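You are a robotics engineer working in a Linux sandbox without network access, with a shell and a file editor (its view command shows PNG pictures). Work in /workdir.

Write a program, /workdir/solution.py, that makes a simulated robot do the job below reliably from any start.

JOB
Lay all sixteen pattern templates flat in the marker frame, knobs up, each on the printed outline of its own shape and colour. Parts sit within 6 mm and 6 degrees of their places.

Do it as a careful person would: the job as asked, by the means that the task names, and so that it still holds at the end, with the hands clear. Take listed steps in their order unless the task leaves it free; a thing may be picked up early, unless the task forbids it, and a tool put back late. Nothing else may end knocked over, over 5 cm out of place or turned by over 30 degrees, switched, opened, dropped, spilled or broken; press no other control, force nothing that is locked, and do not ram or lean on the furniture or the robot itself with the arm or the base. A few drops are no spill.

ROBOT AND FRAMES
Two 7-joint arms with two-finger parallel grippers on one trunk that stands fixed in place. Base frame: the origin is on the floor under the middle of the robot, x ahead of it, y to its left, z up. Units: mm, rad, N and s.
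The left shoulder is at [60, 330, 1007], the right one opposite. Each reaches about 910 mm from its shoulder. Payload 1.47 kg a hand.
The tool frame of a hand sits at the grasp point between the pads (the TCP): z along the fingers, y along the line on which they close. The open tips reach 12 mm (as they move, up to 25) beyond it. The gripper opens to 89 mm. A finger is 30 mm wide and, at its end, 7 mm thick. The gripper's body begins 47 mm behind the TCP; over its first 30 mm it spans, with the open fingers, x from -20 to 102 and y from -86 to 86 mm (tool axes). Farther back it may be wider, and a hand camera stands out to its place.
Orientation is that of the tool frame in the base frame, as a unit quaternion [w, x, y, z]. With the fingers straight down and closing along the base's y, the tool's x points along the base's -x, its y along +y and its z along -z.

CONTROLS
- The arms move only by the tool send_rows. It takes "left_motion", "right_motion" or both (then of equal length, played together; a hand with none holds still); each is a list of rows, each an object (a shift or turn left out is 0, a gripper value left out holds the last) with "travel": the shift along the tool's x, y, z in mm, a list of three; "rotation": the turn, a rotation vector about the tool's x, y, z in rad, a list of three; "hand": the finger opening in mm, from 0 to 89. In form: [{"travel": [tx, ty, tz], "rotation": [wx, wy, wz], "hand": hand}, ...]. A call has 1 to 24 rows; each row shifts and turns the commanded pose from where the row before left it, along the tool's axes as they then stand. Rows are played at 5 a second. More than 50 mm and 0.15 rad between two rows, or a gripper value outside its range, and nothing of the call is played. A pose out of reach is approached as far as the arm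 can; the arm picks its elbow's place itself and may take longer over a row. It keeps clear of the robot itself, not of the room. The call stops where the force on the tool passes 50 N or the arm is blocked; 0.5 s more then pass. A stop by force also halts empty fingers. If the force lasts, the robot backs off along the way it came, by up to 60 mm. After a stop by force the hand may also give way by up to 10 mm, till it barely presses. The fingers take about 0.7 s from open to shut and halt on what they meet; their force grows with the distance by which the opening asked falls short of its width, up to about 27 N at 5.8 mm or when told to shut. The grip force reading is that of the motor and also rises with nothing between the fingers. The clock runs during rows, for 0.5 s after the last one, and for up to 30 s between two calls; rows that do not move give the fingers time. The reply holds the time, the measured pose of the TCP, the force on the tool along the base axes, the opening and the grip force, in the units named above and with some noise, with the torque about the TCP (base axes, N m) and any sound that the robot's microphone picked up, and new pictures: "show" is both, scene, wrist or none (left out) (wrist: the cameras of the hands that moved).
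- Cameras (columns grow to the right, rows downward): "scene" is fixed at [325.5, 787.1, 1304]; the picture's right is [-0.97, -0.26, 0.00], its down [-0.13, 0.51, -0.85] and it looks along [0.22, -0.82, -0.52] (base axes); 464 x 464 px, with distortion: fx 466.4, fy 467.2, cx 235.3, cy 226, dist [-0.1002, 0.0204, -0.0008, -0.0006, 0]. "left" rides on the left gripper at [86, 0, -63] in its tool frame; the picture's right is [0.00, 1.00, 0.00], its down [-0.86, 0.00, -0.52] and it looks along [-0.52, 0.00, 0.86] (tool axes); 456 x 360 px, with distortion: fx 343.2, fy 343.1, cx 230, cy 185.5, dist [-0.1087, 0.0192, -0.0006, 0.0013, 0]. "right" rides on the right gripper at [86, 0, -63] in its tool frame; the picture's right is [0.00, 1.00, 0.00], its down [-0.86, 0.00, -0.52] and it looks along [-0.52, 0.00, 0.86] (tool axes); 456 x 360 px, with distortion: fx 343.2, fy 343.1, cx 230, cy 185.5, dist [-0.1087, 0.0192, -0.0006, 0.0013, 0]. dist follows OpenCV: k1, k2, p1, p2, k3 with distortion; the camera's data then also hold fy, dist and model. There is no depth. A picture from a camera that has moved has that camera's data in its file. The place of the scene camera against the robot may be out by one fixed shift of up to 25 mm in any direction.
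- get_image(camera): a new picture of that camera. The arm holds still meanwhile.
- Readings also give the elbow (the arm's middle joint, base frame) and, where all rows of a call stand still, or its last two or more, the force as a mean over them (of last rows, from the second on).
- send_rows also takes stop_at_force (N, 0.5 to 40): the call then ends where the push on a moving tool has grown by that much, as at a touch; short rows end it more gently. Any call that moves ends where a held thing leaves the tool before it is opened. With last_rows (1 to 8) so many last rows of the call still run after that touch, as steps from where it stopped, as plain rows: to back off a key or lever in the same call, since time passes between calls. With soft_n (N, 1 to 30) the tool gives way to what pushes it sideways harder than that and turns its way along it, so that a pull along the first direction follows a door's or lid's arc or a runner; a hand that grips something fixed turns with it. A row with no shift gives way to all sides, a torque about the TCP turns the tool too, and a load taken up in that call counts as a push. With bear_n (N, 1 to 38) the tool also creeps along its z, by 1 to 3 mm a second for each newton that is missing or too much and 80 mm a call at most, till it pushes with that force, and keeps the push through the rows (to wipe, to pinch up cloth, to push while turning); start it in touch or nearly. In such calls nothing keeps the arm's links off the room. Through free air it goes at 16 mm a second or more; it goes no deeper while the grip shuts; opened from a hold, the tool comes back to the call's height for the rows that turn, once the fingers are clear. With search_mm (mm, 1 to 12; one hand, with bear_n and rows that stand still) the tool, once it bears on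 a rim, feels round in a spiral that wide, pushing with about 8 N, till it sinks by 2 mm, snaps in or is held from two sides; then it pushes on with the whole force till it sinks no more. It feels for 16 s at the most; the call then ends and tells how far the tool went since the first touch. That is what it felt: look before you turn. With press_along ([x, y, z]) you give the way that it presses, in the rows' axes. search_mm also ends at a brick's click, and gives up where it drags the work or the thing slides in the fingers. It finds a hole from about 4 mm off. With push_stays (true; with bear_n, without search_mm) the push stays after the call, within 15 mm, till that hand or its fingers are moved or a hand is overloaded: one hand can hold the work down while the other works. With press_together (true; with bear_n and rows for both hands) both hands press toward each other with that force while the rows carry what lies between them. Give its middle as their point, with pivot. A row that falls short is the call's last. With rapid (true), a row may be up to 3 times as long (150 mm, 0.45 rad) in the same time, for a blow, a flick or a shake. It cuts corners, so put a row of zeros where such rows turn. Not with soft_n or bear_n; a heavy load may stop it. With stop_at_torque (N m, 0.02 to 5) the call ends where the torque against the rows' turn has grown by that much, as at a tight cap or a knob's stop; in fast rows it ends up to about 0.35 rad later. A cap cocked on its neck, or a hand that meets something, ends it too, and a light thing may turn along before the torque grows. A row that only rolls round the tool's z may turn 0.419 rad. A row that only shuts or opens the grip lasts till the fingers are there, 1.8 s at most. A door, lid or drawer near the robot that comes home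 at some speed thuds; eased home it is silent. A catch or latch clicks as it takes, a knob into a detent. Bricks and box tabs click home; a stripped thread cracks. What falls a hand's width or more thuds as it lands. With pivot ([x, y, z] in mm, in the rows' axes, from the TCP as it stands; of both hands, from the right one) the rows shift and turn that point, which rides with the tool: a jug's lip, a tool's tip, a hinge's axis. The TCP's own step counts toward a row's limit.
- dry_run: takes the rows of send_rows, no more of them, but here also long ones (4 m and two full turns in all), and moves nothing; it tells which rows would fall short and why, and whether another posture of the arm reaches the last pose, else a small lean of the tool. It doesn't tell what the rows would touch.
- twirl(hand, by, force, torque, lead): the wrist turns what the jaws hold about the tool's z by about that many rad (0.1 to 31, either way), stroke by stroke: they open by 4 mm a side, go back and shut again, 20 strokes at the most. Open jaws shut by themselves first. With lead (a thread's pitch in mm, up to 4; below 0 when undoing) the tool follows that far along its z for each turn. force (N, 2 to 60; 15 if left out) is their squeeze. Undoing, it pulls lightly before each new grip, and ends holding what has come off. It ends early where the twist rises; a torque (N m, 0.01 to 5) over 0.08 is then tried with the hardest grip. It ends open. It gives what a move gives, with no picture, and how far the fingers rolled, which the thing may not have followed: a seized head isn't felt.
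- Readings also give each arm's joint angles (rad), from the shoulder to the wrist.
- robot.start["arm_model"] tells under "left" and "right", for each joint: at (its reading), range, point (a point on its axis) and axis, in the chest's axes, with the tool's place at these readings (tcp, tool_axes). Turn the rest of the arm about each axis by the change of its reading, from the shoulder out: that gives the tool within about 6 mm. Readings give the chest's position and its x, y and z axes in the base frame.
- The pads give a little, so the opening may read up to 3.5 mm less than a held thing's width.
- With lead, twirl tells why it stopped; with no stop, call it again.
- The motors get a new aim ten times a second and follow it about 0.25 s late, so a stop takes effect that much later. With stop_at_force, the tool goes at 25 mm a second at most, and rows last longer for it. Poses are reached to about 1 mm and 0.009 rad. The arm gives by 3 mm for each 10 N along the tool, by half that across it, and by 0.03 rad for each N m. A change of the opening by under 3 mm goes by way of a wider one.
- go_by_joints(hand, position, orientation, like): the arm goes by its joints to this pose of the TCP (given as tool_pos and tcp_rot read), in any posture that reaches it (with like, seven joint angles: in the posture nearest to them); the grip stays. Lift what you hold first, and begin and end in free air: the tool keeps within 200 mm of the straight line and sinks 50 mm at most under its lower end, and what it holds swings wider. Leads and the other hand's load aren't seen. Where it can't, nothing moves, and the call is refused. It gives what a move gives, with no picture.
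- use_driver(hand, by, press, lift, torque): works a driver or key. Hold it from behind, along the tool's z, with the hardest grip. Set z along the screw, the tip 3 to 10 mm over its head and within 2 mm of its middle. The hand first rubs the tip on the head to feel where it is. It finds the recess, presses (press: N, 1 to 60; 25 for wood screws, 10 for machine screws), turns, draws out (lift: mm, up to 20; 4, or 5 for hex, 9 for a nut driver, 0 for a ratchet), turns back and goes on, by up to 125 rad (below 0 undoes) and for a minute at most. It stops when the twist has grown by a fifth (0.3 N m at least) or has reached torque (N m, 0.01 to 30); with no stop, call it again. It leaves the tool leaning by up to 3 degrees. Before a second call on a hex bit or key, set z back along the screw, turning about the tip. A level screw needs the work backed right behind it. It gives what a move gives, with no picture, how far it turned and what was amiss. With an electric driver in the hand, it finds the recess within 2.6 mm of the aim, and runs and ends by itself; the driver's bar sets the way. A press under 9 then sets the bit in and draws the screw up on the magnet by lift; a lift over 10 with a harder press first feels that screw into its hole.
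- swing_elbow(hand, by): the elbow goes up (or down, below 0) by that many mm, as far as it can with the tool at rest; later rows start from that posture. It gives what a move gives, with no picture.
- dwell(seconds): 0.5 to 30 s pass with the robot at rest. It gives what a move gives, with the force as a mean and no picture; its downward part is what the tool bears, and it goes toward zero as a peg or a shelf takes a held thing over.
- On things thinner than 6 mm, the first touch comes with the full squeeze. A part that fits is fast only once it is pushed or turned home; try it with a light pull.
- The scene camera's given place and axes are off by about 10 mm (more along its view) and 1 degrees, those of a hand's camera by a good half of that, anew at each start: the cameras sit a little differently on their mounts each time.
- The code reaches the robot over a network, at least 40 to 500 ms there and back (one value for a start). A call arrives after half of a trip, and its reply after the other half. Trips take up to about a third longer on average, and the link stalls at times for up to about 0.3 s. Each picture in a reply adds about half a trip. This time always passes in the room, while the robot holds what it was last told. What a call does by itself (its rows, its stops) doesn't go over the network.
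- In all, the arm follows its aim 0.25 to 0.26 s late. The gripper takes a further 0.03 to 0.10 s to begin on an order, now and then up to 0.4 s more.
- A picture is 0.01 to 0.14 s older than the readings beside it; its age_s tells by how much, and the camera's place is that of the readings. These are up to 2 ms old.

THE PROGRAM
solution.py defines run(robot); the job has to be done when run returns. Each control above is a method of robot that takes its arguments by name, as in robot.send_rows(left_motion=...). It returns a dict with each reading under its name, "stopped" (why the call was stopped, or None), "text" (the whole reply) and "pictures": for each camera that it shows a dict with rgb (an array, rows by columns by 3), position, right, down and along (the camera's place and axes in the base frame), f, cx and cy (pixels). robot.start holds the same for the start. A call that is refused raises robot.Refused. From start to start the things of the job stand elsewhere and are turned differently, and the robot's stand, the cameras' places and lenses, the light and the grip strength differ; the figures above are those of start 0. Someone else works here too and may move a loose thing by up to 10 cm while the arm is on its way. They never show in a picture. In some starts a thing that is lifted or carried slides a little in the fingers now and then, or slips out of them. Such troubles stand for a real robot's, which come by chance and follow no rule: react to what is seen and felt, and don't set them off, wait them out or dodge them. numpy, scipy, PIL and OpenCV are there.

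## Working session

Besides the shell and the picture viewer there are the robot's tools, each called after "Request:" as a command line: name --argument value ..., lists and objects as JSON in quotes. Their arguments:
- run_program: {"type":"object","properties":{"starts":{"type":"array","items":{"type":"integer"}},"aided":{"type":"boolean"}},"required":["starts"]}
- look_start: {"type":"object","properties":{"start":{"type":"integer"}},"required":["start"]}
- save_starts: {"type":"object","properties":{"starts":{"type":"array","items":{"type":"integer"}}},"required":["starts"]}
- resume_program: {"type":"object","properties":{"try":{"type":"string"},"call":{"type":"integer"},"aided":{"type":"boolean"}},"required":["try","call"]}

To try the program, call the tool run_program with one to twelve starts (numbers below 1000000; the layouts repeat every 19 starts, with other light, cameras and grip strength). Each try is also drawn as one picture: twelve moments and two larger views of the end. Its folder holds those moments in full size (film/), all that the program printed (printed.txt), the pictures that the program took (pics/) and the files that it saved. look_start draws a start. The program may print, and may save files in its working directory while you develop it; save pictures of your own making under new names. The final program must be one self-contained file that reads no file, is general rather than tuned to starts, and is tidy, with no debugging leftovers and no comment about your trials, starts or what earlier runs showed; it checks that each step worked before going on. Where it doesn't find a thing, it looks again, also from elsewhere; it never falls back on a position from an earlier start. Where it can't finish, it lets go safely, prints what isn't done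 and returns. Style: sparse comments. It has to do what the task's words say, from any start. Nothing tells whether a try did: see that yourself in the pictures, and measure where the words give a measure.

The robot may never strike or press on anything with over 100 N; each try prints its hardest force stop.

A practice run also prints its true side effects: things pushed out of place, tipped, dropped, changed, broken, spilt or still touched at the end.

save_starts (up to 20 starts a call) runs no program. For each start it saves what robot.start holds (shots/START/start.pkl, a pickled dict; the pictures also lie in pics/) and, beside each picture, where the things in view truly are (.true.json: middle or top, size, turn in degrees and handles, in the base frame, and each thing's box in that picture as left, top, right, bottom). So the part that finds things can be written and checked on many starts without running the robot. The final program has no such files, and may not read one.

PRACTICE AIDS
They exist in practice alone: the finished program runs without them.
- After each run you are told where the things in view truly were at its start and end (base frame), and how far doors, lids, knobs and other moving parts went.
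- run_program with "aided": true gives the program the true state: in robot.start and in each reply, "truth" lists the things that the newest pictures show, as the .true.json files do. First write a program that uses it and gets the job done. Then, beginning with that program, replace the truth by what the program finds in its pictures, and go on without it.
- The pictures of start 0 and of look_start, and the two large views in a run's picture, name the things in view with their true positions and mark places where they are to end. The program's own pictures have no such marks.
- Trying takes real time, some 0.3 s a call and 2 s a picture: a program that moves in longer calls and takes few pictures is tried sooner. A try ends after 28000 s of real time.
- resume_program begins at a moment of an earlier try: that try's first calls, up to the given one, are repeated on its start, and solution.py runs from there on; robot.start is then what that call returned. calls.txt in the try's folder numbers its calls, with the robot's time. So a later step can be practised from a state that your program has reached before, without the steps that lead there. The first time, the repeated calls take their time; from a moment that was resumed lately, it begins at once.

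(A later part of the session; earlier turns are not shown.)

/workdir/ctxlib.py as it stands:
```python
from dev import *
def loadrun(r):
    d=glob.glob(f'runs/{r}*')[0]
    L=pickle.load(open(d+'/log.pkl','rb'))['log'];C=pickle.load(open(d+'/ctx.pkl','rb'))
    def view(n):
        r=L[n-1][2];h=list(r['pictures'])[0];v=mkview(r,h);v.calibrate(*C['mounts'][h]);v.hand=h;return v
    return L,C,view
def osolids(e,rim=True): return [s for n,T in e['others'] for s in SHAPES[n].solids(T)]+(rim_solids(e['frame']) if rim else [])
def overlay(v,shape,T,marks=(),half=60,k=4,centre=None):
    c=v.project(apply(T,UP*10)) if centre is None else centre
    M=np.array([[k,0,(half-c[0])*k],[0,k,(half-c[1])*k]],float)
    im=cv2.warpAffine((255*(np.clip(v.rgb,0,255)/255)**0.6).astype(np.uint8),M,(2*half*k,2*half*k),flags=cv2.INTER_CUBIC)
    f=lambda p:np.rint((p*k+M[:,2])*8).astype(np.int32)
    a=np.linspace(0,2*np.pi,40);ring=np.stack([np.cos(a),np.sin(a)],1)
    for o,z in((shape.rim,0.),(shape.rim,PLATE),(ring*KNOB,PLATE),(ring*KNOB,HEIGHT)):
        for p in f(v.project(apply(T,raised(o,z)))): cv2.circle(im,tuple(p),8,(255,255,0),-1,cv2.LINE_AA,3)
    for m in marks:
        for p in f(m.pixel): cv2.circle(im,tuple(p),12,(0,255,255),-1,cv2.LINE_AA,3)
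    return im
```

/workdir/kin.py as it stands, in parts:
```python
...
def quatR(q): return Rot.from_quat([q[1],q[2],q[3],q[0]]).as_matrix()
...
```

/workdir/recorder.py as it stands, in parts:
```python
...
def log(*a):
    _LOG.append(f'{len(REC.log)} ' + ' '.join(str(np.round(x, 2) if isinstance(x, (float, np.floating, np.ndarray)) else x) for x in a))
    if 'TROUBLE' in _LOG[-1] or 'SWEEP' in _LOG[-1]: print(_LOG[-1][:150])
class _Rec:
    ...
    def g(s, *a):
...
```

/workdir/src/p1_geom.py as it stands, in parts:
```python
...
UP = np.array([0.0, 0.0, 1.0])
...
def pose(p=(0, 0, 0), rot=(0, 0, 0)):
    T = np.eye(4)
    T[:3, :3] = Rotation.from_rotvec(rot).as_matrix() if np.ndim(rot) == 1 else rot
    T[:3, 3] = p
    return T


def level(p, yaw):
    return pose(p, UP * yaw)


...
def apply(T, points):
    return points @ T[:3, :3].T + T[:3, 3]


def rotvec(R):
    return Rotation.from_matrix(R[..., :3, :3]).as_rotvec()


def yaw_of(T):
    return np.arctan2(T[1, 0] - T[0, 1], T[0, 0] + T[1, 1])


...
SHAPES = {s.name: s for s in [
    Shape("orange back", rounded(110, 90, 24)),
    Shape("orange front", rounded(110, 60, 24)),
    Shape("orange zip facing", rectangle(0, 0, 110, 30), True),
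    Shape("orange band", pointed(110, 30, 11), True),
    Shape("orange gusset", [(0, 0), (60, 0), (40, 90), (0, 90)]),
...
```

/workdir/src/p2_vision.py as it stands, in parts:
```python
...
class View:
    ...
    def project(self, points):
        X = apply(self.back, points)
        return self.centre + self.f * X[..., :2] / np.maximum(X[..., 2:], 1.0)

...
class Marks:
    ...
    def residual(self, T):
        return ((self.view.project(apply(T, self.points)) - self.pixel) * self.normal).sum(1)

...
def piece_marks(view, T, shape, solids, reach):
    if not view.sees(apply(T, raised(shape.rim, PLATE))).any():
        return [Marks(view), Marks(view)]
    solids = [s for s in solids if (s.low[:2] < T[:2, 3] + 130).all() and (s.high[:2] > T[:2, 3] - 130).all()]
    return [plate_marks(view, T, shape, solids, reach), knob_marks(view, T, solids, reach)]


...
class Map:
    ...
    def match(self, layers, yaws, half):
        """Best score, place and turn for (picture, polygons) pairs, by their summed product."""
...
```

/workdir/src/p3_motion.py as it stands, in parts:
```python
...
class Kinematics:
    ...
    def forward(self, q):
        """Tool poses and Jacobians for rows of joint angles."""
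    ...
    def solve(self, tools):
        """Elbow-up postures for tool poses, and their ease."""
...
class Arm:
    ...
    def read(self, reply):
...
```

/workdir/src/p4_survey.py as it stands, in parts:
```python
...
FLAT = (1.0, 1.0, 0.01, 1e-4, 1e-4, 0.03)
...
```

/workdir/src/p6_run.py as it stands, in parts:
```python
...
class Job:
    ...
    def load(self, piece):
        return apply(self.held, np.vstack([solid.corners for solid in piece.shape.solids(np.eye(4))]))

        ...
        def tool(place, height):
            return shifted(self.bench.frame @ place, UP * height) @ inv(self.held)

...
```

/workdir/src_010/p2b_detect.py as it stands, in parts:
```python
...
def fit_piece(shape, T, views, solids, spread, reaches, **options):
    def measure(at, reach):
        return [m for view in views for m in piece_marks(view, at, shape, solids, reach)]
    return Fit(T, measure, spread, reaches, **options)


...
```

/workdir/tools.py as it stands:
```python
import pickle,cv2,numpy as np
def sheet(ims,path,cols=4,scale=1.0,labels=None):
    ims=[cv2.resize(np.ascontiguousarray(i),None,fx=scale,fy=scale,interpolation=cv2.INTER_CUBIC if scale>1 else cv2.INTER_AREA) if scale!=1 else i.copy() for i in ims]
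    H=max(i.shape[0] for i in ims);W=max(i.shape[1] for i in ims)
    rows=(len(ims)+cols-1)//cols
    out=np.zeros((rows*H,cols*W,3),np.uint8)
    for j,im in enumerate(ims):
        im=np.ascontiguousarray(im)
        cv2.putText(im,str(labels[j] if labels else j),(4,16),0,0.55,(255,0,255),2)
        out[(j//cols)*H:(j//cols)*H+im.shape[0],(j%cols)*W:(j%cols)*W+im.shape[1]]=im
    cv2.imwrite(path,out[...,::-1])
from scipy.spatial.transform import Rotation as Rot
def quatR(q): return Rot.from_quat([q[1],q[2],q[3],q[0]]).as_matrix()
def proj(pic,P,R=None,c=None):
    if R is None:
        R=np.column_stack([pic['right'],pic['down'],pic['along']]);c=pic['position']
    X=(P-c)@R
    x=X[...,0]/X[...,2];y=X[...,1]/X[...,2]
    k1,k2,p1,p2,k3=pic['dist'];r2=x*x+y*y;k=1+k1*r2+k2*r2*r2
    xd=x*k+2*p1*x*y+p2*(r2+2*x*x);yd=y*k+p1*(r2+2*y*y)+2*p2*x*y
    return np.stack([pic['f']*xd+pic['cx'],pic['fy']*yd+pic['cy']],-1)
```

```bash
cd /workdir && cat > lg.py <<'EOF'
# condensed log: one line per move, details only where something is off
import sys,glob,re
import numpy as np
def nums(s): return [float(x) for x in re.findall(r'-?\d+\.?\d*(?:e-?\d+)?',s)]
for d in sorted(glob.glob(f'runs/{sys.argv[1]}*')):
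    L=open(d+'/log.txt').read().split('\n');print('==',d,[l for l in L if l.startswith('real')])
    blocks=[[]]
    for l in L:
        if re.match(r'\d+ (orange|teal) ',l): blocks.append([])
        blocks[-1].append(l)
    for l in blocks[0]:
        if 'calib' in l or 'no view' in l or 'REFUSED' in l: print(l[:150])
    print('found',sum('found' in l for l in blocks[0]))
    for b in blocks[1:]:
        odd=[];g=[l for l in b if ' grip ' in l]
        for l in b[1:]:
            n=nums(l)
            if any(k in l for k in('TROUBLE','blocked','touched','STOPPED','REFUSED','SWEEP','found','not conf','no view','putting','set down')): odd.append(l)
            elif ' hold ' in l and (n[1]<0.75*n[2] or max(map(abs,n[3:6]))>1 or abs(n[8])>1.5): odd.append(l)
            elif ' down ' in l and not -1.2<n[3]<0.6: odd.append(l)
            elif ' lies ' in l and (n[1]<0.65*n[2] or max(map(abs,n[3:5]))>1.6 or abs(n[6])>1.5): odd.append(l)
            elif ' place ' in l and (n[3]<0.8 or max(map(abs,n[4:7]))>1.5): odd.append(l)
            elif ' frame ' in l and (n[1]<0.7*n[2] or max(map(abs,n[3:5]))>1.2): odd.append(l)
            elif ' berths ' in l and n[3]<0.9: odd.append(l)
            elif ' laid ' in l and (n[3]>0.6 or n[4]>1.8 or n[5]<0.7*n[6]): odd.append(l)
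        for a,c in zip(g[::2],g[1::2]):
            n,m=nums(a),nums(c)
            if n[1]<0.8*n[2] or max(map(abs,m[4:7]))>1.0 or max(map(abs,m[7:]))>1.5: odd+=[a,c]
        if odd or 'slot [' in b[0] or nums(b[0])[-1]>2:
            print(b[0][:110])
            for l in sorted(odd,key=lambda l:nums(l)[0]): print('    ',re.sub(r' +',' ',l)[:130])
EOF
python3 lg.py 011
```

```text
== runs/011_start0 ['real 787 s cpu 35']
31 calibration [603.74 -64.6  760.  ] 0.19 [5, 5]
found 16
68 orange back left slot 0 lean 10.0 cost 0.0
     71 place 466 499 0.77 [ 0.04 -0.19 -0.27] 0.21
111 orange zip facing right slot 2 lean 10.0 cost 0.3
     115 place 341 428 0.69 [ 0. -0.21 -0.3 ] 0.21
131 orange front right slot 3 lean 10.0 cost 0.0
     142 grip 28 36 4 [ 0.3 -0.56 0.03] [0.02 0.03 0.31]
     142 grip 32 33 4 [ 0.46 -0.03 -0.1 ] [ 0.01 -0.21 2.34]
150 orange gusset right slot 4 lean 20.0 cost 0.0
     157 hold 55 75 [ 0.2 0.06 -0. ] [ 0.01 0. -0.04]
172 orange gusset right slot 5 lean 20.0 cost 0.0
     179 hold 43 74 [ 0.23 0.14 -0.01] [ 0.05 -0.01 -0.05]
192 orange tab left slot 6 lean 20.0 cost 0.3
     214 down [-0.27 1.01 2.75] [-0.03 0.05 -0.11] [0. 0.4 1. ]
     221 down [-0.24 0.33 -1.26] [ 0.08 0.1 -0.11] [ 0.6 0.9 -1. ]
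224 orange tab left slot 7 lean 30.0 cost 0.35
     232 hold 12 18 [ 0.19 -0.05 0. ] [ 0.01 -0. 0.2 ]
     237 grip 13 18 0 [ 0.02 -0.04 -0. ] [ 0. -0. 0.01]
     237 grip 15 18 0 [ 0.49 -0.16 -1.4 ] [-0. -1.77 0.75]
245 teal gusset left slot 8 lean 10.0 cost 0.0
     257 grip 50 57 0 [ 0.03 -0.02 0.04] [ 0.02 0.01 -0.06]
     257 grip 35 57 0 [2.17 0.03 0.3 ] [ 0.06 -0.12 0.04]
268 teal gusset right slot 9 lean 50.0 cost 4.95
290 orange flap right slot 10 lean 20.0 cost 0.0
     304 grip 48 58 1 [-0.13 -0.02 0.01] [ 0. -0. -0.02]
     304 grip 50 57 1 [-1.05 -0.23 0.32] [ 0.15 2.52 -0.52]
313 teal zip facing right slot 11 lean 20.0 cost 0.0
     317 place 316 350 0.76 [-0.1 -0.31 0.48] 0.93
     321 hold 32 46 [ 0.19 -0.17 0. ] [-0.03 -0.01 0.07]
336 teal band right slot 12 lean 10.0 cost 0.0
     339 place 258 323 0.63 [ 0.1 -0.22 0.14] 0.48
     339 place 59 83 0.7 [-0.16 -0.61 -1.01] 0.33
399 teal front right slot [540.11 170.36 752.  ] lean 60.0 cost 7.03
     411 set down [-0.25 0.03 0.29]
414 teal front right slot 15 lean 20.0 cost 0.09
     422 hold 38 57 [0.37 0.21 0. ] [ 0.02 -0. 0.04]
== runs/011_start2 ['real 984 s cpu 41']
31 calibration [ 614.2  -153.91  760.24] 0.21 [5, 5]
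found 16
116 orange zip facing right slot 2 lean 10.0 cost 0.3
     120 place 403 445 0.67 [ 0.26 -0.12 -0.63] 0.21
     141 lies 73 98 [0.15 2.54 0. ] -0.35
141 orange front right slot [ 584.34 -183.92  760.24] lean 60.0 cost 7.0
     155 set down [ 0.93 -1.05 0.14]
158 orange front right slot 3 lean 10.0 cost 0.11
     172 berths [-1.05 1.05] -0.22 [-1.05 1.05] -0.22
     175 blocked [-1.1 0.41 5.12] [ 0.07 -0.17 0.19] [ 0.3 -0.2 -0.1]
     177 berths [-1.05 1.05] -0.22 [-1.05 1.05] -0.22
     180 blocked [0.25 0.31 4. ] [-0.18 -0.04 -0.09] [-0.6 -0.6 -0.4]
     182 berths [-1.05 1.05] -0.22 [-1.05 1.05] -0.22
     188 blocked [-0.59 0.27 4.02] [-0.04 -0.04 -0.02] [-0.4 0.7 -0.4]
     190 berths [-1.05 1.05] -0.22 [-1.05 1.05] -0.22
     196 blocked [-0.56 1.93 4.92] [-0.03 0.08 0.05] [-0.5 0.3 0.4]
     197 TROUBLE: the template did not go in
     202 set down [ 0.31 -0.41 0.12]
214 orange front left slot 3 lean 10.0 cost 0.29
     226 berths [-0.9 0.75] -0.28 [-1.05 0.75] -0.29
     232 blocked [1.06 1.2 5.27] [-0.48 -0.16 -0.49] [ 0.9 -0.1 1.1]
     234 berths [-0.9 0.75] -0.28 [-1.05 0.75] -0.29
     239 blocked [0.11 0.42 4.52] [ 0.1 -0.05 0.15] [-0.1 0.3 1.2]
     241 berths [-0.9 0.75] -0.28 [-1.05 0.75] -0.29
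321 orange tab right slot 7 lean 20.0 cost 0.01
     332 grip 16 19 0 [0.02 0.05 0.01] [ 0. 0. -0.01]
     332 grip 15 19 0 [-0.99 0.23 2.31] [-0.02 -0.2 1.55]
341 teal gusset left slot 8 lean 20.0 cost 0.3
     366 lies 38 67 [ 1.6 -1.19 0. ] -0.0
366 teal gusset right slot [ 568.72 -168.5   760.24] lean 60.0 cost 7.73
     380 set down [-0.1 1.24 -0.54]
     383 place 74 88 0.83 [-0.09 0.71 1.78] 0.47
383 teal gusset right slot 9 lean 10.0 cost 0.04
     397 frame 227 333 [0.19 0.18] -0.01
408 orange flap right slot 10 lean 10.0 cost 0.0
     416 hold 40 57 [-0.07 -0. -0. ] [-0.01 0.02 0.12]
     420 berths [0.3 0.3] 0.8 [ 1.05 -0. ] 0.16
451 teal band right slot 12 lean 20.0 cost 0.0
     459 hold 26 41 [ 0.09 -0.05 0. ] [-0.04 -0.01 0.08]
475 teal flap right slot 13 lean 30.0 cost 0.2
     487 berths [-1.05 -0.9 ] 0.64 [-0.3 -1.5] -0.02
498 teal back right slot 14 lean 20.0 cost 0.0
     507 hold 37 68 [-0.11 -0.08 -0. ] [-0.02 0. -0.09]
     523 lies 48 68 [-0.06 -1.82 0. ] 0.05
523 teal front left slot [561.    81.   752.24] lean 60.0 cost 7.87
     537 set down [ 0.88 -0.47 -0.21]
540 teal front left slot 15 lean 20.0 cost 0.1
     550 hold 41 67 [ 0.01 -0.06 0. ] [-0.06 0. 0.52]
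== runs/011_start5 ['real 962 s cpu 37']
29 calibration [ 659.6  -125.66  760.21] 0.24 [3, 4]
found 16
113 orange zip facing right slot 2 lean 20.0 cost 0.53
     136 lies 54 63 [-0.41 -1.73 -0. ] 0.14
182 orange gusset right slot 5 lean 10.0 cost 0.0
     203 lies 48 84 [ 0.17 -1.83 0. ] -0.32
203 orange tab right slot 6 lean 30.0 cost 0.2
     210 hold 13 18 [ 0.04 0.2 -0. ] [-0.01 -0. -0.6 ]
     226 lies 34 36 [-0.42 1.02 0. ] 1.66
226 orange tab left slot [562.87  33.56 752.21] lean 10.0 cost 3.5
     236 hold 20 24 [1.48 0.17 0.15] [ 0. 0.25 -2.07]
     242 set down [-0.51 0.39 0.75]
245 orange tab right slot 7 lean 30.0 cost 0.77
     260 grip 12 18 0 [ 0.05 -0. 0.01] [ 0. -0.01 -0. ]
     260 grip 12 18 0 [ 0.18 -0.04 -0.16] [ 0.02 -0.59 0.12]
271 teal gusset right slot 8 lean 10.0 cost 0.0
     280 hold 24 45 [ 0.26 0.12 -0. ] [ 0.01 -0. -0.07]
296 teal gusset right slot 9 lean 40.0 cost 2.01
     304 hold 26 43 [ 0.08 0.34 -0. ] [ 0. -0.01 0.09]
     308 grip 29 39 0 [-0.15 -0.16 0.01] [-0. 0.01 0.04]
     308 grip 28 35 0 [-0.28 -0.08 0.76] [ 0.01 0.15 -0.03]
319 orange flap right slot 10 lean 20.0 cost 0.0
     331 berths [ 0.9 -0.3] 0.11 [ 1.05 -0.15] 0.02
342 teal zip facing left slot 11 lean 10.0 cost 0.3
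     355 grip 45 57 4 [-0.04 -0.09 0.01] [-0. 0. 0.03]
     355 grip 47 57 4 [-0.44 -0.22 0.53] [-0.07 0.53 0.16]
     366 lies 46 55 [ 1.99 0.21 -0. ] -0.04
366 teal band left slot 12 lean 30.0 cost 0.2
     373 hold 15 36 [-0.12 -0.04 -0. ] [-0.01 -0. 0.03]
     378 grip 29 37 1 [-0.01 -0.02 -0. ] [0. 0. 0.01]
     378 grip 29 38 1 [-0.02 -0.06 -0.41] [ 0.01 0.57 -0.01]
389 teal flap right slot 13 lean 30.0 cost 0.5
     404 grip 34 41 0 [ 0.02 -0.1 0.01] [-0. 0.01 0.02]
     404 grip 35 41 0 [-0.16 -0.11 -0.11] [ 0.03 1.95 -0.23]
415 teal back right slot 14 lean 10.0 cost 0.0
     419 place 364 403 0.71 [ 0.07 -0.06 -0.08] 0.06
     423 hold 49 78 [ 0.02 0.08 -0. ] [-0. 0.01 -0.23]
439 teal front right slot [592.6   63.82 752.21] lean 30.0 cost 3.2
     447 hold 34 55 [0.12 0.44 0. ] [0.04 0. 0.44]
     452 set down [-0.26 -0.53 -0.8 ]
455 teal front right slot 15 lean 10.0 cost 0.04
     492 laid teal front [-1.53 0.87 0.81] 0.42 237 252
== runs/011_start8 ['real 937 s cpu 38']
31 calibration [677.44 -72.62 759.99] 0.23 [5, 5]
found 16
68 orange back left slot 0 lean 20.0 cost 0.0
     75 hold 60 93 [ 0.1 0.06 -0.02] [-0.05 0.03 0.04]
128 orange front right slot 3 lean 40.0 cost 0.7
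     150 lies 50 79 [ 0.55 -0.52 -0. ] 0.16
150 orange gusset right slot 4 lean 10.0 cost 0.0
     154 place 385 448 0.64 [ 0.15 0.06 -0.77] 0.22
     154 place 76 114 0.66 [ 0.17 0.06 -0.73] 0.24
     158 hold 59 80 [ 0.11 0.45 -0.01] [ 0.04 0.05 -0.13]
170 orange gusset right slot [ 646.32 -101.29  759.99] lean 30.0 cost 3.2
     177 hold 34 50 [ 0.02 0.06 -0.01] [ 0.01 -0.03 0.02]
     183 set down [0.26 0.16 0.09]
186 orange gusset right slot 5 lean 20.0 cost 0.09
     207 lies 30 59 [ 0.11 -1.11 0. ] -0.06
     207 TROUBLE: the template does not lie on its outline
214 orange tab right slot 6 lean 30.0 cost 0.54
     225 grip 10 19 0 [-0.06 -0.03 -0.01] [ 0. -0. -0.]
     225 grip 16 20 0 [ 0.08 0.17 -0.43] [ 0.03 -1.4 -3.19]
     236 lies 35 37 [-0.7 0.99 -0. ] 2.24
236 orange tab left slot 7 lean 20.0 cost 0.3
     245 hold 17 23 [-0.07 0.1 -0. ] [-0. -0. -0.01]
     249 grip 17 21 0 [0.05 0. 0.01] [ 0. 0. -0.01]
     249 grip 17 22 0 [-0.16 -0.22 1.01] [ 0.03 -0.71 -2.48]
257 teal gusset left slot 8 lean 20.0 cost 0.0
     278 lies 40 75 [ 1.86 -0.74 0. ] -0.03
     278 TROUBLE: the template does not lie on its outline
     286 laid teal gusset [-0.24 -0.12 1.11] 0.53 132 176
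286 teal gusset right slot [631.59 -86.23 759.99] lean 72.0 cost 10.9
     289 place 294 330 0.65 [ 0.52 0.07 -0.49] 29.02
     293 hold 25 35 [-0.39 0.03 0.11] [-0. 0.47 -0.24]
     298 set down [ 0.07 -0.26 -1.13]
321 orange flap right slot 10 lean 10.0 cost 0.0
     328 hold 39 56 [-0.01 -0.12 0.14] [-0.01 -0.1 -0.27]
341 teal zip facing right slot 11 lean 20.0 cost 0.0
     345 place 327 360 0.78 [ 0.18 0.01 -1.09] 0.15
362 teal band right slot 12 lean 30.0 cost 0.2
     373 grip 24 35 0 [-0.09 0.09 0.01] [ 0.01 0.01 -0.1 ]
     373 grip 29 35 0 [-0.44 -0.21 0.94] [ 0.01 -0.24 -0.49]
     378 down [ 0.1 -0.41 1.37] [-0.19 -0.22 -0.03] [-0.4 0.2 0.4]
381 teal flap right slot 13 lean 10.0 cost 0.0
     385 place 293 341 0.72 [ 0.02 -0.27 -1.1 ] 0.16
     389 hold 41 62 [-0.32 0.35 -0. ] [ 0.02 0. -0.56]
403 teal back right slot 14 lean 10.0 cost 0.0
     423 lies 54 87 [-0.4 -1.17 -0. ] 0.08
423 teal front left slot 15 lean 40.0 cost 1.04
     436 berths [0.15 0.45] 0.77 [-0. -0.] 0.32
     436 grip 14 20 0 [-0.11 0.03 0.01] [-0. 0. -0.04]
     436 grip 15 20 0 [-0.25 -0.16 -0.25] [-0.02 0.23 -0.35]
```

```bash
cd /workdir && awk '$1>=116 && $1<=141' runs/011_start2/log.txt; awk '$1>=241 && $1<=256' runs/011_start2/log.txt; grep -h -A2 "packed" runs/011_*/log.txt | grep -E "packed" | awk '{$1="";print}' | sed 's/packed//; s/\].*//; s/\[//' | awk '{d=sqrt($1*$1+$2*$2); printf "%.1f ", d} END {print ""}'; cat > t14.py <<'EOF'
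from dev import *
import glob
d=glob.glob(f'runs/{sys.argv[1]}*')[0]
L=pickle.load(open(d+'/log.pkl','rb'))['log']
for i in range(int(sys.argv[2]),int(sys.argv[3])+1):
    k,kw,r=L[i-1]
    h='left' if 'left_motion' in kw or kw.get('hand')=='left' else 'right'
    if k=='dry_run' or 'refused' in r: print(i,k,r.get('refused') or r['text'][:200]);continue
    R=quatR(r[h+'_tcp_rot']);rows=kw.get(h+'_motion',[])
    tr=R@sum((np.array(x['travel']) for x in rows),np.zeros(3))
    print(i,k[:4],h[0],'t',r['t'],len(rows),'by',tr,np.array(r[h+'_tool_pos']),'gap',r[h+'_finger_gap'],r[h+'_wrist_force'],kw.get('stop_at_force',''),(r['stopped'] or '')[:60])
EOF
python3 t14.py 011_start2 130 141
```

```text
116    frame 251 253 [0.41 0.01] -0.02
116    lies 41 61 [0.28 0.47 0.  ] 0.96
116 orange zip facing right slot 2 lean 10.0 cost 0.3
120    place 403 445 0.67 [ 0.26 -0.12 -0.63] 0.21
125    gripped 13.5 [ 2.78 -0.48  0.54]
125    hold 59 76 [ 0.45 -0.02 -0.  ] [-0.1   0.02  0.09]
130    grip 75 76 0 [-0.1   0.04 -0.04] [ 0.03  0.01 -0.04]
130    grip 75 76 0 [-0.1  -0.01 -0.09] [0.18 0.36 0.05]
130    frame 129 155 [0.6  0.12] 0.02
130    berths [1.5 1.8] 2.5 [-0.9 -0.6] 0.1
135    over [0.34 0.74 8.46] [-0.17 -0.2  -0.17] [0.3 0.8 0.1]
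137    packed [0.87 1.93 1.95] [-0.04 -0.1  -0.18] [-0.3  0.2 -0.1]
138    down [ 0.87  2.13 -0.15] [-0.04 -0.1  -0.18] [-0.3  0.8 -0.3]
141    frame 316 325 [-0.26 -0.67] -0.02
141    lies 73 98 [0.15 2.54 0.  ] -0.35
141 orange front right slot [ 584.34 -183.92  760.24] lean 60.0 cost 7.0
241    grip 62 67 0 [-0.03  0.04  0.  ] [-0.01 -0.   -0.01]
241    grip 65 67 0 [0.02 0.05 0.17] [-0.18  0.2  -0.02]
241    frame 188 192 [ 0.1  -0.25] 0.01
241    berths [-0.9   0.75] -0.28 [-1.05  0.75] -0.29
246    over [-0.51  0.18  8.08] [-0.5  -0.08  0.12] [ 0.1  0.4 -0.6]
248    packed [-0.41 -0.15  1.47] [-0.61 -0.11  0.13] [-0.6  0.8  0. ]
249    down [ 0.19 -0.25  0.57] [-0.61 -0.11  0.13] [ 0.   0.1 -0.1]
252    frame 344 357 [0.05 0.33] 0.07
252    lies 46 47 [ 0.65 -0.44  0.  ] 0.09
252 orange gusset right slot 4 lean 10.0 cost 0.3
256    place 448 448 0.99 [ 0.21 -0.19 -0.57] 0.23
0.5 0.1 0.8 0.5 0.5 0.2 0.7 0.6 0.6 0.3 0.5 0.9 0.7 0.2 0.8 0.2 0.4 1.8 0.9 2.1 0.4 1.1 0.9 0.4 0.7 1.5 0.8 0.7 0.5 0.8 1.1 1.3 0.7 0.2 0.6 0.3 1.0 0.2 1.0 0.7 1.3 2.0 0.3 0.8 0.4 0.2 0.3 0.6 1.9 0.8 0.8 0.4 1.0 0.3 0.1 1.3 0.0 0.8 0.3 0.9 0.7 0.3 1.0 0.3 0.5 
130 send r t 227.2 1 by [0. 0. 0.] [556.4 -57.9 827. ] gap 13.5 [0.3, 1.1, -0.3]  
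131 send r t 228.3 2 by [ 2.45 -1.45 -0.  ] [558.1 -59.5 826.8] gap 13.5 [-0.6, 1.0, -1.0]  
132 send r t 230.3 7 by [  0.04   0.08 -22.96] [559.2 -59.3 804. ] gap 13.5 [-0.4, -0.1, -1.1] 3.0 
133 send r t 231.3 2 by [-2.02 -1.52 -0.73] [556.7 -60.2 804. ] gap 13.5 [-0.7, -0.2, -0.1]  
134 send r t 232.2 2 by [ 0.46 -0.58 -0.76] [556.4 -60.7 803.2] gap 13.5 [0.0, 0.2, 0.1]  
135 send r t 233.2 2 by [ 0.76 -0.09  0.04] [558.  -61.  803.2] gap 13.5 [0.3, 0.8, 0.1]  
136 send r t 235.2 7 by [-0.   -0.01 -6.5 ] [558.6 -61.1 795.5] gap 13.5 [-0.1, -0.1, -0.5] 2.0 
137 send r t 236.9 6 by [-2.41  2.39 -0.  ] [556.7 -59.2 796.7] gap 13.5 [-0.3, 0.2, -0.1] 2.0 
138 send r t 238.4 7 by [-0.   -0.01 -6.  ] [556.9 -59.2 794.6] gap 13.5 [-0.3, 0.8, -0.3] 3.0 stopped in row 5 (right hand): the force on the tool changed
139 send r t 239.8 3 by [0. 0. 0.] [557.2 -58.5 794.5] gap 20.3 [-0.4, 1.0, -0.5]  
140 send r t 241.6 6 by [11.68 -3.1  68.95] [567.  -63.9 864.5] gap 20.3 [0.0, 0.0, -0.2]  
141 send r t 242.6 1 by [0. 0. 0.] [567.  -63.9 864.5] gap 27.8 [-0.2, -0.3, 0.2]  
```

```bash
cd /workdir && cat > t15.py <<'EOF'
from dev import *
d=glob.glob(f'runs/{sys.argv[1]}*')[0]
D=pickle.load(open(d+'/log.pkl','rb'));L=D['log']
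K={h:Kinematics(D['start'],h) for h in('left','right')}
def P(r,h): return pose(r[h+'_tool_pos'],quatR(r[h+'_tcp_rot']))
C={h:P(D['start'],h) for h in K};Q={h:np.array(D['start'][h+'_joint angles']) for h in K}
for i,(k,kw,r) in enumerate(L,1):
    if k=='dry_run' or 'refused' in r: continue
    h='left' if 'left_motion' in kw or kw.get('hand')=='left' else 'right'
    c0=C[h]
    if k=='go_by_joints': C[h]=pose(kw['position'],quatR(kw['orientation']))
    else:
        for row in kw[h+'_motion']: C[h]=C[h]@pose(row['travel'],row['rotation'])
    M=P(r,h);q=np.array(r[h+'_joint angles'])
    if r['stopped']: C[h]=M
    J=K[h].forward(q[None])[1][0]
    e=np.r_[(M-C[h])[:3,3]/300,rotvec(M[:3,:3]@C[h][:3,:3].T)]
    free=[0,1,3,4,5,6]
    if int(sys.argv[2])<=i<=int(sys.argv[3]): print(i,k[:2],h[0],'by',np.round((C[h]-c0)[:3,3],1),'err',np.round(e[:3]*300,1),'dq',np.rint((q-Q[h])*1000).astype(int),'eq',np.round(np.linalg.solve(J[free].T,e)*1000,1),'S' if r['stopped'] else '')
    Q[h]=q
EOF
python3 t15.py 011_start2 96 160
```

```text
96 se l by [  0.    0.  -26.3] err [ 0.5 -0.7  0.1] dq [  0  38  -4  25 -12 -57  21] eq [ 1.6  5.6 -8.7 -1.   7.8 -2.6] 
97 se l by [0. 0. 0.] err [ 0.4 -0.9  0.4] dq [ 0  0  0  0  0 -2  0] eq [ 2.5  3.8 -6.6 -3.1  5.8 -0.2] 
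98 se l by [  3.9  12.6 -35.7] err [-0.5  0.1 -1.6] dq [  22   40  -57   57   -2 -105    2] eq [ 1.6  4.5 -1.9 -2.   2.4 -0.4] 
99 se l by [  2.6   8.5 -24.4] err [ 0.6 -0.1  0.2] dq [-10  33 -11  23 -13 -59   5] eq [ 0.7  3.7 -6.7 -0.8  7.4 -3.6] 
100 se l by [ 0.6  2.  -5.6] err [-1.  -0.1  0.1] dq [  0   7  -1  11  -6 -16   5] eq [ 2.6  0.8 -1.7 -0.9  5.9 -1. ] 
101 se l by [0. 0. 0.] err [-0.9 -0.2  0.3] dq [ 0  0  0 -2  2  2  0] eq [ 2.7  0.8 -2.3 -0.7  6.5 -1.3] 
102 se l by [-4.  -0.  40.4] err [-0.6  1.2 -0.3] dq [  2 -83   7   2  17  80 -29] eq [ 0.2 -0.   1.1 -2.2  3.4 -2.1] 
104 se l by [  38.8 -107.    -0.1] err [-0.7 -0.4 -0.2] dq [ -117    73   171   -25  -214  -415 -1000] eq [ 1.7 -0.6  2.  -6.6 -1.2 10.8] 
105 se l by [0. 0. 0.] err [-0.7 -0.4 -0.1] dq [0 0 0 0 0 0 0] eq [ 1.7 -0.8  2.  -6.3 -1.  10.6] 
106 se l by [ 0.9 -1.3  0. ] err [ 0.4 -0.4 -0.1] dq [ 0  5  0 -9  2  3 -2] eq [ 0.9  1.7 -2.1 -5.7  0.9  9.7] 
107 se l by [ -0.   0. -23.] err [ 0.2  1.  -0.3] dq [ 14  42 -23   6 -34 -47  35] eq [-1.3 -0.9  2.7 -7.4 -1.6 10.2] 
108 se l by [-0.2 -1.  -0.2] err [ 0.6  0.4 -0.3] dq [-2  2  2 -2  0 -1 -9] eq [ -1.5  -0.1   2.7 -12.1  -5.2  11. ] 
109 se l by [-0.4  0.5 -0. ] err [-0.3 -0.2  0. ] dq [-2  2  5 -4  9 12 -7] eq [ 1.7  0.2 -0.7 -5.4  2.7  1.1] 
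110 se l by [ 0.9  0.6 -0.3] err [0.8 0.5 0. ] dq [ -5  -2  -2   4   2 -16   5] eq [-2.3 -0.1  0.9  0.  -3.6 -1.5] 
111 se l by [-0.  -0.  -6.5] err [-0.1 -0.5 -0.2] dq [  7  14  -7   0 -11 -10  13] eq [ 0.   0.7 -0.3  3.5 -1.8 -2.6] 
112 se l by [-2.4  2.4 -0. ] err [0.6 0.1 0. ] dq [-2 -9 -2 14 -1 -7  1] eq [-1.6  0.2  0.3 -0.  -3.1 -0.9] 
113 se l by [ 0.3 -0.1 -2.1] err [0. 0. 0.] dq [ 7  4 -5  0 -7 -2  9] eq [-0. -0. -0.  0.  0. -0.] S
114 se l by [0. 0. 0.] err [0. 0. 0.] dq [0 1 0 0 0 2 0] eq [-0. -0. -0.  0.  0. -0.] 
115 se l by [-24.1  -0.2  65.7] err [ 0.5  0.8 -0.7] dq [ -12 -172   58   57   85  113  -59] eq [-2.9 -0.1  3.2 -0.1 -5.7 -3.3] 
116 se l by [0. 0. 0.] err [ 0.7  0.7 -1.9] dq [ 2  1 -2  2 -2 -3  2] eq [-2.4  3.5  1.  -3.6 -4.5  1.7] 
117 go l by [-193.5  528.3  138. ] err [ 0.2 -0.4 -0.2] dq [-1138 -1061  -181   567   536   677 -1226] eq [ 3.2 -0.6  1.  -2.  -0.9  6.8] 
118 go r by [ 211.1  -39.7 -139.8] err [ 0.2 -0.   0.1] dq [  113   873   -17  -370   239  -531 -1440] eq [ 0.2  2.2 -4.  -2.4  4.6 -3.8] 
119 se r by [-0.   0.  -4.5] err [-0.2  0.5 -0.6] dq [  0   7   0  10   4 -17  -3] eq [ 1.5  0.7  0.7 -3.3 -0.6  0.2] 
120 se r by [0. 0. 0.] err [-0.2  0.4 -0.7] dq [ 0  0  0 -1  0  0  0] eq [ 1.4  1.   0.6 -3.2 -0.8 -0.1] 
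121 se r by [  4.5   5.  -37.4] err [-0.4 -1.8  0.2] dq [  5  80  12  14  24 -94 -19] eq [-3.4  1.2 -3.3 -4.7  3.7 -3.9] 
122 se r by [ 0.4  1.8 -0.2] err [-0.3 -1.1  0.6] dq [ 4 -2  0  3  0 -5 12] eq [-1.5 -0.4 -1.9 -6.2  3.   3.4] 
123 se r by [  3.    3.5 -25.6] err [ 0.5  1.1 -0.3] dq [  7  63  14   5  19 -67  -7] eq [ 3.4  1.2 -0.8 -5.9 -0.5  7.8] 
124 se r by [ 0.7  0.8 -5.9] err [1.  0.7 0.2] dq [  0  14   3  -1   5 -14  -3] eq [ 2.8  1.5 -3.3 -7.   1.6  8.5] 
125 se r by [0. 0. 0.] err [1.  0.6 0.2] dq [ 0  0  0  0  0 -2  0] eq [ 2.6  1.6 -3.4 -7.   1.7  8.4] 
126 se r by [-4.1 -0.1 40. ] err [ 0.1  0.  -0.2] dq [   0 -100  -14    3  -29   98   29] eq [ 1.1  0.9 -1.  -5.4  0.5  4.9] 
128 se r by [ 36.7 390.    0.9] err [0.2 0.6 0. ] dq [ 412  280  424 -400 -360  299 -724] eq [ 1.3  0.4 -0.4 -1.6 -1.4  5.7] 
129 se r by [ 4.8 50.9 -0.1] err [-0.8 -0.1 -0.6] dq [  77  108   39 -157  -73   90 -107] eq [-0.9 -2.1  5.4  1.8 -4.4  1.1] 
130 se r by [0. 0. 0.] err [-0.8 -0.2 -0.4] dq [-2 -2  0  0  0  0  0] eq [-1.  -2.5  5.5  2.  -4.   0.9] 
131 se r by [ 2.5 -1.4  0. ] err [-1.5 -0.3 -0.6] dq [ 0  5 -2 -7  0  2 -3] eq [-2.6 -5.9 11.8  5.6 -9.   1.4] 
132 se r by [  0.   0. -23.] err [-0.5 -0.2 -0.4] dq [  7  40 -10   7 -18 -43   5] eq [-1.4 -1.7  4.6  2.4 -4.3  3. ] 
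133 se r by [-2.  -1.5 -0.8] err [-0.9  0.4  0.3] dq [ 2 -3  0  2 -5 10 -9] eq [ 2.3  0.5 -2.6 -0.9  6.2  3. ] 
134 se r by [ 0.5 -0.6 -0.8] err [-1.7  0.5  0.3] dq [ -7  -5   1  16   5 -19   4] eq [-0.2 -5.   7.6  5.3 -4.1 -0.2] 
135 se r by [ 0.8 -0.1  0. ] err [-0.8  0.3  0.2] dq [  7   8  -3 -18  -3  16   3] eq [ 0.7  0.  -1.1  2.5  4.   4.2] 
136 se r by [ 0.  -0.  -6.5] err [-0.2  0.2 -1. ] dq [  1  14  -4   0  -5 -14   0] eq [-0.3  1.7  0.5  1.4 -1.7  3.7] 
137 se r by [-2.4  2.4 -0. ] err [ 0.3 -0.3  0.3] dq [ 2 -5  2  6  2  0  4] eq [-1.1  0.4 -1.3  2.3  1.3  2.2] 
138 se r by [ 0.5 -0.3 -1.8] err [0. 0. 0.] dq [ 0  5  0  0 -2 -6  0] eq [ 0. -0. -0. -0.  0. -0.] S
139 se r by [0. 0. 0.] err [ 0.3  0.7 -0.1] dq [ 2  2  0 -4 -2  2  2] eq [ 1.3  2.  -3.  -0.6  1.   1. ] 
140 se r by [11.7 -3.1 68.9] err [-1.6 -1.6  1. ] dq [-26 -80  28 -85  35 164 -25] eq [-3.4 -8.8 10.6  3.4 -2.3 -2.7] 
141 se r by [0. 0. 0.] err [-1.6 -1.6  1. ] dq [ 1  0  0 -2  0  0  0] eq [-3.4 -8.8 10.6  3.4 -2.3 -2.7] 
142 go r by [187.3 -44.   -3.3] err [ 0.1 -0.1 -0.3] dq [  334   122  -508   -32 -1023  -665  3878] eq [ 0.3  1.  -0.2 -7.9  0.8  4.8] 
143 se r by [  0.    0.  -27.9] err [-1.   1.4 -0.3] dq [ 21  52 -28 -12 -45 -26  70] eq [ 4.4  0.1  0.7 -7.5  5.7  6.5] 
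144 se r by [0. 0. 0.] err [-1.1  1.3 -0.3] dq [ 0  0  0  2  2  0 -2] eq [ 4.3 -0.3  1.3 -8.   5.6  6.9] 
145 se r by [ 25.8  -8.5 -26.5] err [-1.5 -0.3 -1. ] dq [ -30  116  -12 -117    0  -35   -8] eq [  0.3  -2.8   7.1 -13.3  -1.2  14.7] 
146 se r by [1.5 0.3 1. ] err [-1.  -0.2 -1.4] dq [ -2   5   3 -11   7   4  -9] eq [  0.6  -0.3   4.1 -16.2  -0.1  20.1] 
147 se r by [ 18.   -5.4 -18. ] err [0.3 0.7 0.4] dq [ -24   89    9 -104   26   -6  -44] eq [ 1.1  0.9 -1.9 -7.1  1.1  8.6] 
148 se r by [ 4.2 -1.3 -4.1] err [-0.   0.  -0.2] dq [ -5  21   0 -23   5  -1  -7] eq [  0.1   0.2   0.7 -10.9  -0.3  12.1] 
149 se r by [0. 0. 0.] err [-0.  -0.1 -0.4] dq [ 0  0  0  0  0 -2  0] eq [ -0.1   0.5   0.6 -11.5  -0.6  12.6] 
150 se r by [-3.9  0.  52.8] err [ 1.2 -0.8 -0.8] dq [ -18 -115   37   61   56   42  -92] eq [-0.7  4.9 -5.4 -8.1  1.8  9.3] 
152 se r by [-118.   -36.8    9.8] err [-0.6  0.2  0.4] dq [ -503   -72   635    12   693   640 -1665] eq [-0.9 -2.5  3.1  3.  -1.  -4.7] 
153 se r by [-97.5 -30.4 -13.4] err [-1.2  1.   0.7] dq [ -907   244   595   665   298  -426 -1348] eq [-0.7 -8.1  7.2  8.7 -5.3  1.2] 
154 se r by [ -0.1  -0.  -27. ] err [-0.3 -0.1 -1. ] dq [ 31  44 -52 -12 -23 -33 -28] eq [-1.4  2.9  1.9 -5.9 -2.8  7.5] 
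155 se r by [-0.6 -1.2 -6.3] err [0. 0. 0.] dq [ 2  9 -9  0 -3 -5 -7] eq [ 0.  0. -0.  0.  0.  0.] S
156 se r by [0. 0. 0.] err [0. 0. 0.] dq [ 0 -2  0  0  0 -2  0] eq [-0.8  0.2  1.2  1.6 -2.  -2.3] 
157 se r by [ -0.2 -53.6  45.1] err [ 0.6 -0.4  1. ] dq [-138  -59   82  -31   31  170  -22] eq [ 2.  -1.3 -5.5  2.3  6.7 -5.5] 
158 se r by [0. 0. 0.] err [ 0.7 -0.5  1.1] dq [0 0 0 0 0 1 0] eq [ 2.1 -1.4 -6.   2.4  7.1 -5.6] 
159 se r by [-34.   -0.  154.7] err [ 1.   1.2 -1.5] dq [-249 -196  341   33  145  206  127] eq [  9.   18.3  -3.3 -21.8  -1.2   9.9] 
160 go r by [ 0.  42.6  0. ] err [-0.4  0.1  0.5] dq [ 1590  -742 -1556  -189   166   206  -220] eq [ 1.5 -0.6 -1.1 -3.5  2.4  3.5] 
```

```bash
cd /workdir && cat > t10.py <<'EOF'
from ctxlib import *
ims=[];lab=[]
for r,ns in(('011_start8',(207,278,154)),('011_start0',(179,)),('011_start2',(507,)),('011_start5',(373,))):
  L,C,view=loadrun(r)
  for e in C['ctx']:
    n=e['n1']
    if n in ns and e['kind'] in('release','check_place') or (e['kind']=='pick' and n-1 in ns):
        if e['kind']=='pick': n-=1
        v=view(n);s=SHAPES[e['shape']]
        T=v.tool@e['held'] if e['kind']=='pick' else e['T']
        if e['kind']=='release': T=fit_piece(s,level((*T[:2,3],e['frame'][2,3]),yaw_of(T)),[v],osolids(e),FLAT,(2.5,1.2,.7)).T
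        M=piece_marks(v,T,s,osolids(e),1.0)
        print(n,[(len(m.points),m.tried) for m in M]);print(' r',np.round(M[0].residual(T),1)[::2],'\n z',np.round(M[0].points[::2,2],1),'\n knob',np.round(M[1].residual(T),1))
        ims.append(overlay(v,s,T,M,half=112,k=2));lab.append(n)
sheet(ims,'v/a.png',3,labels=lab)
EOF
python3 t10.py
```

```text
154 [(53, 90), (24, 24)]
 r [-0.  -0.1 -0.   0.   0.2  0.1  0.2  0.1  0.1  0.2  0.8  0.8  0.   0.   0.   0.1  0.   0.2  0.1  0.  -0.  -0.2 -0.   0.  -0.1  0.1 -0.1] 
 z [5. 5. 5. 5. 5. 5. 5. 5. 5. 5. 5. 5. 5. 5. 5. 5. 5. 5. 5. 5. 5. 5. 5. 5. 5. 5. 5.] 
 knob [ 0.2  0.2  0.2  0.1  0.2  0.2 -0.   0.1 -0.1 -0.1 -0.2 -0.3 -0.1  0.1  0.  -0.2  0.   0.3  0.2  0.1 -0.2  0.1 -0.1 -0.3]
207 [(39, 42), (11, 16)]
 r [ 0.   0.  -0.1 -0.   0.1 -0.1 -0.  -0.1  0.  -0.   0.1  0.1 -2.8 -2.3  0.1  0.2  0.1  0.1  0.2 -1.7] 
 z [5. 5. 5. 5. 5. 5. 5. 5. 5. 5. 5. 5. 5. 5. 5. 5. 5. 5. 5. 5.] 
 knob [ 0.8  0.4 -1.2 -2.4  1.3 -0.9 -1.3 -0.4  0.7  1.4  1.6]
278 [(41, 59), (10, 16)]
 r [-0.1 -0.2  0.1  0.2  0.  -0.5  0.1 -0.1 -0.   0.1  0.  -0.  -0.   0.  -0.1 -0.1  0.1 -1.7 -1.5 -1.7 -2.3] 
 z [5.  5.  5.  5.  5.  5.  5.  5.  5.  5.  5.  5.  5.  5.  5.  5.  5.  2.5 2.5 2.5 2.5] 
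 knob [ 1.   0.2 -0.6 -0.5  1.5 -2.1 -2.3 -1.6  2.   1.4]
179 [(37, 66), (7, 8)]
 r [ 0.2  0.2  0.2  0.2  0.3  0.2  0.2 -0.   0.1  0.1 -0.  -0.  -0.   0.   0.2  0.2  0.3  0.4  0.4] 
 z [5. 5. 5. 5. 5. 5. 5. 5. 5. 5. 5. 5. 5. 5. 5. 5. 5. 5. 5.] 
 knob [0.1 1.8 0.5 0.5 0.8 0.9 0.3]
507 [(38, 58), (4, 10)]
 r [ 0.1  0.2  0.1 -0.1  0.  -0.   0.   0.  -0.1  0.1 -0.6 -0.1 -0.  -0.2 -0.6 -0.7 -0.5  1.3  1.3] 
 z [5.  5.  5.  5.  5.  5.  5.  5.  5.  5.  2.5 2.5 2.5 2.5 2.5 2.5 2.5 5.  5. ] 
 knob [-0.1  0.2 -0.1 -0.5]
373 [(9, 27), (6, 9)]
 r [-0.5  0.3  0.4 -0.3  0.2] 
 z [5.  5.  2.5 2.5 2.5] 
 knob [ 0.3  1.1  0.1  0.5  0.5 -0. ]
```

View /workdir/v/a.png

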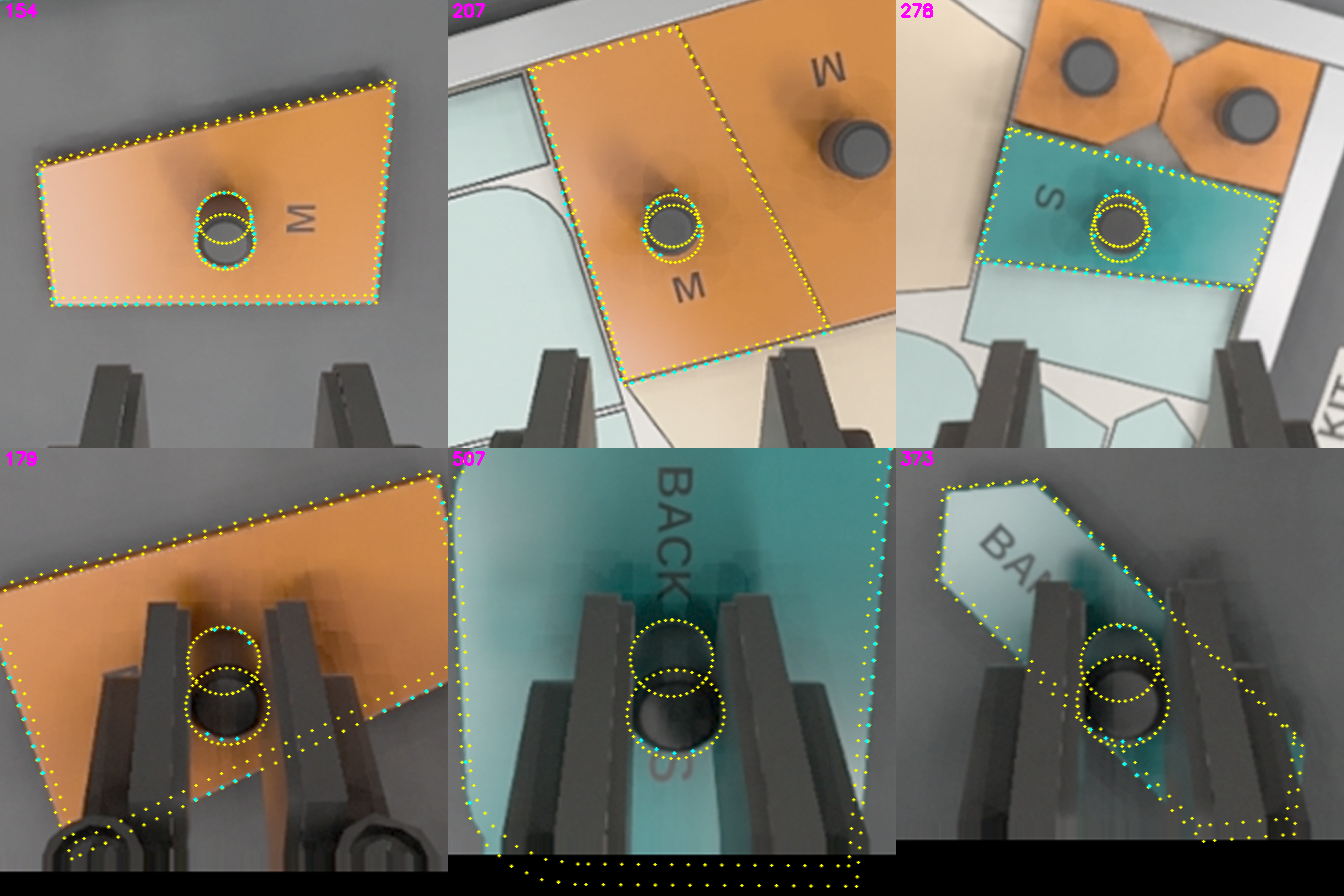

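```bash
cd /workdir && awk '($1>=199 && $1<=207)||($1>=268 && $1<=286)' runs/011_start8/log.txt | cut -c1-120; grep "laid teal gusset\|laid orange gusset" runs/011_start8/log.txt | tail -4; cat > t10.py <<'EOF'
from ctxlib import *
ims=[];lab=[]
for r,ns in(('011_start8',(207,278)),):
  L,C,view=loadrun(r)
  for e in C['ctx']:
    n=e['n1']
    if n in ns and e['kind'] in('release',):
        v=view(n);s=SHAPES[e['shape']];T=e['T']
        T=fit_piece(s,level((*T[:2,3],e['frame'][2,3]),yaw_of(T)),[v],osolids(e),FLAT,(2.5,1.2,.7)).T
        M=piece_marks(v,T,s,osolids(e),1.0)
        print(L[n-1][2]['pictures'][v.hand].get('age_s'))
        c=v.project(apply(T,UP*5))
        for off in(((0,0),(10,70)) if n==207 else((0,0),(-50,0))):
            ims.append(overlay(v,s,T,M,half=45,k=7,centre=c+off));lab.append(n)
sheet(ims,'v/a.png',2,labels=lab)
EOF
python3 t10.py
```

```text
199    grip 58 62 0 [-0.16  0.11  0.04] [-0.02  0.01  0.06]
199    grip 56 63 0 [-0.32  0.12  0.59] [ 0.02  0.34 -0.03]
199    frame 184 190 [ 0.29 -0.09] -0.03
199    berths [-0.3 -1.5] 2.5 [1.65 0.9 ] 0.1
201    over [0.44 0.24 9.34] [ 0.06 -0.12  0.09] [-0.4 -0.1 -1.3]
203    packed [-0.06 -0.04  2.44] [ 0.04 -0.12  0.11] [-0.9 -0.5 -0.1]
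204    down [0.03 0.28 0.14] [ 0.06 -0.12  0.09] [-0.8 -0.5 -0.3]
207    frame 270 288 [-0.15 -0.07] 0.02
207    lies 30 59 [ 0.11 -1.11  0.  ] -0.06
207   TROUBLE: the template does not lie on its outline
268    grip 42 52 0 [ 0.1  -0.12  0.01] [-0.    0.    0.07]
268    grip 46 51 0 [ 0.22 -0.17  0.02] [0.   0.47 0.17]
268    frame 217 219 [-0.28  0.25] 0.0
268    berths [-1.5  1.5] 2.47 [ 0.9 -0.9] 0.07
272    over [ 0.41 -0.18  8.59] [ 0.01 -0.18  0.29] [-0.2  0.1 -0.1]
274    packed [ 0.46 -0.63  1.89] [ 0.01 -0.18  0.29] [ 0.3  0.2 -0.9]
275    down [ 0.36 -0.73  0.09] [ 0.01 -0.18  0.29] [-0.3  0.5 -0.5]
278    frame 288 294 [ 0.01 -0.03] 0.0
278    lies 40 75 [ 1.86 -0.74  0.  ] -0.03
278   TROUBLE: the template does not lie on its outline
279   looking round [ 609.75 -167.83  759.99]
286    frame 1840 1964 [-0.01 -0.21] 0.03
286    laid orange gusset [-0.94 -0.81 -0.24] 0.33 100 100
286    laid orange gusset [1.59 0.44 0.58] 1.61 199 209
286    laid orange tab [ 0.44 -0.39 -0.4 ] 0.7 80 81
286    laid orange tab [-1.08  0.81 -0.32] 0.57 115 122
286    laid teal gusset [-0.24 -0.12  1.11] 0.53 132 176
286 teal gusset right slot [631.59 -86.23 759.99] lean 72.0 cost 10.9
459    laid orange gusset [-0.84 -0.92 -0.25] 0.64 84 84
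459    laid orange gusset [ 1.57  1.07 -0.45] 0.49 116 134
459    laid teal gusset [-0.29 -0.15 -0.6 ] 0.82 94 97
459    laid teal gusset [ 0.85 -0.6  -0.37] 0.52 136 172
0.049
0.047
```

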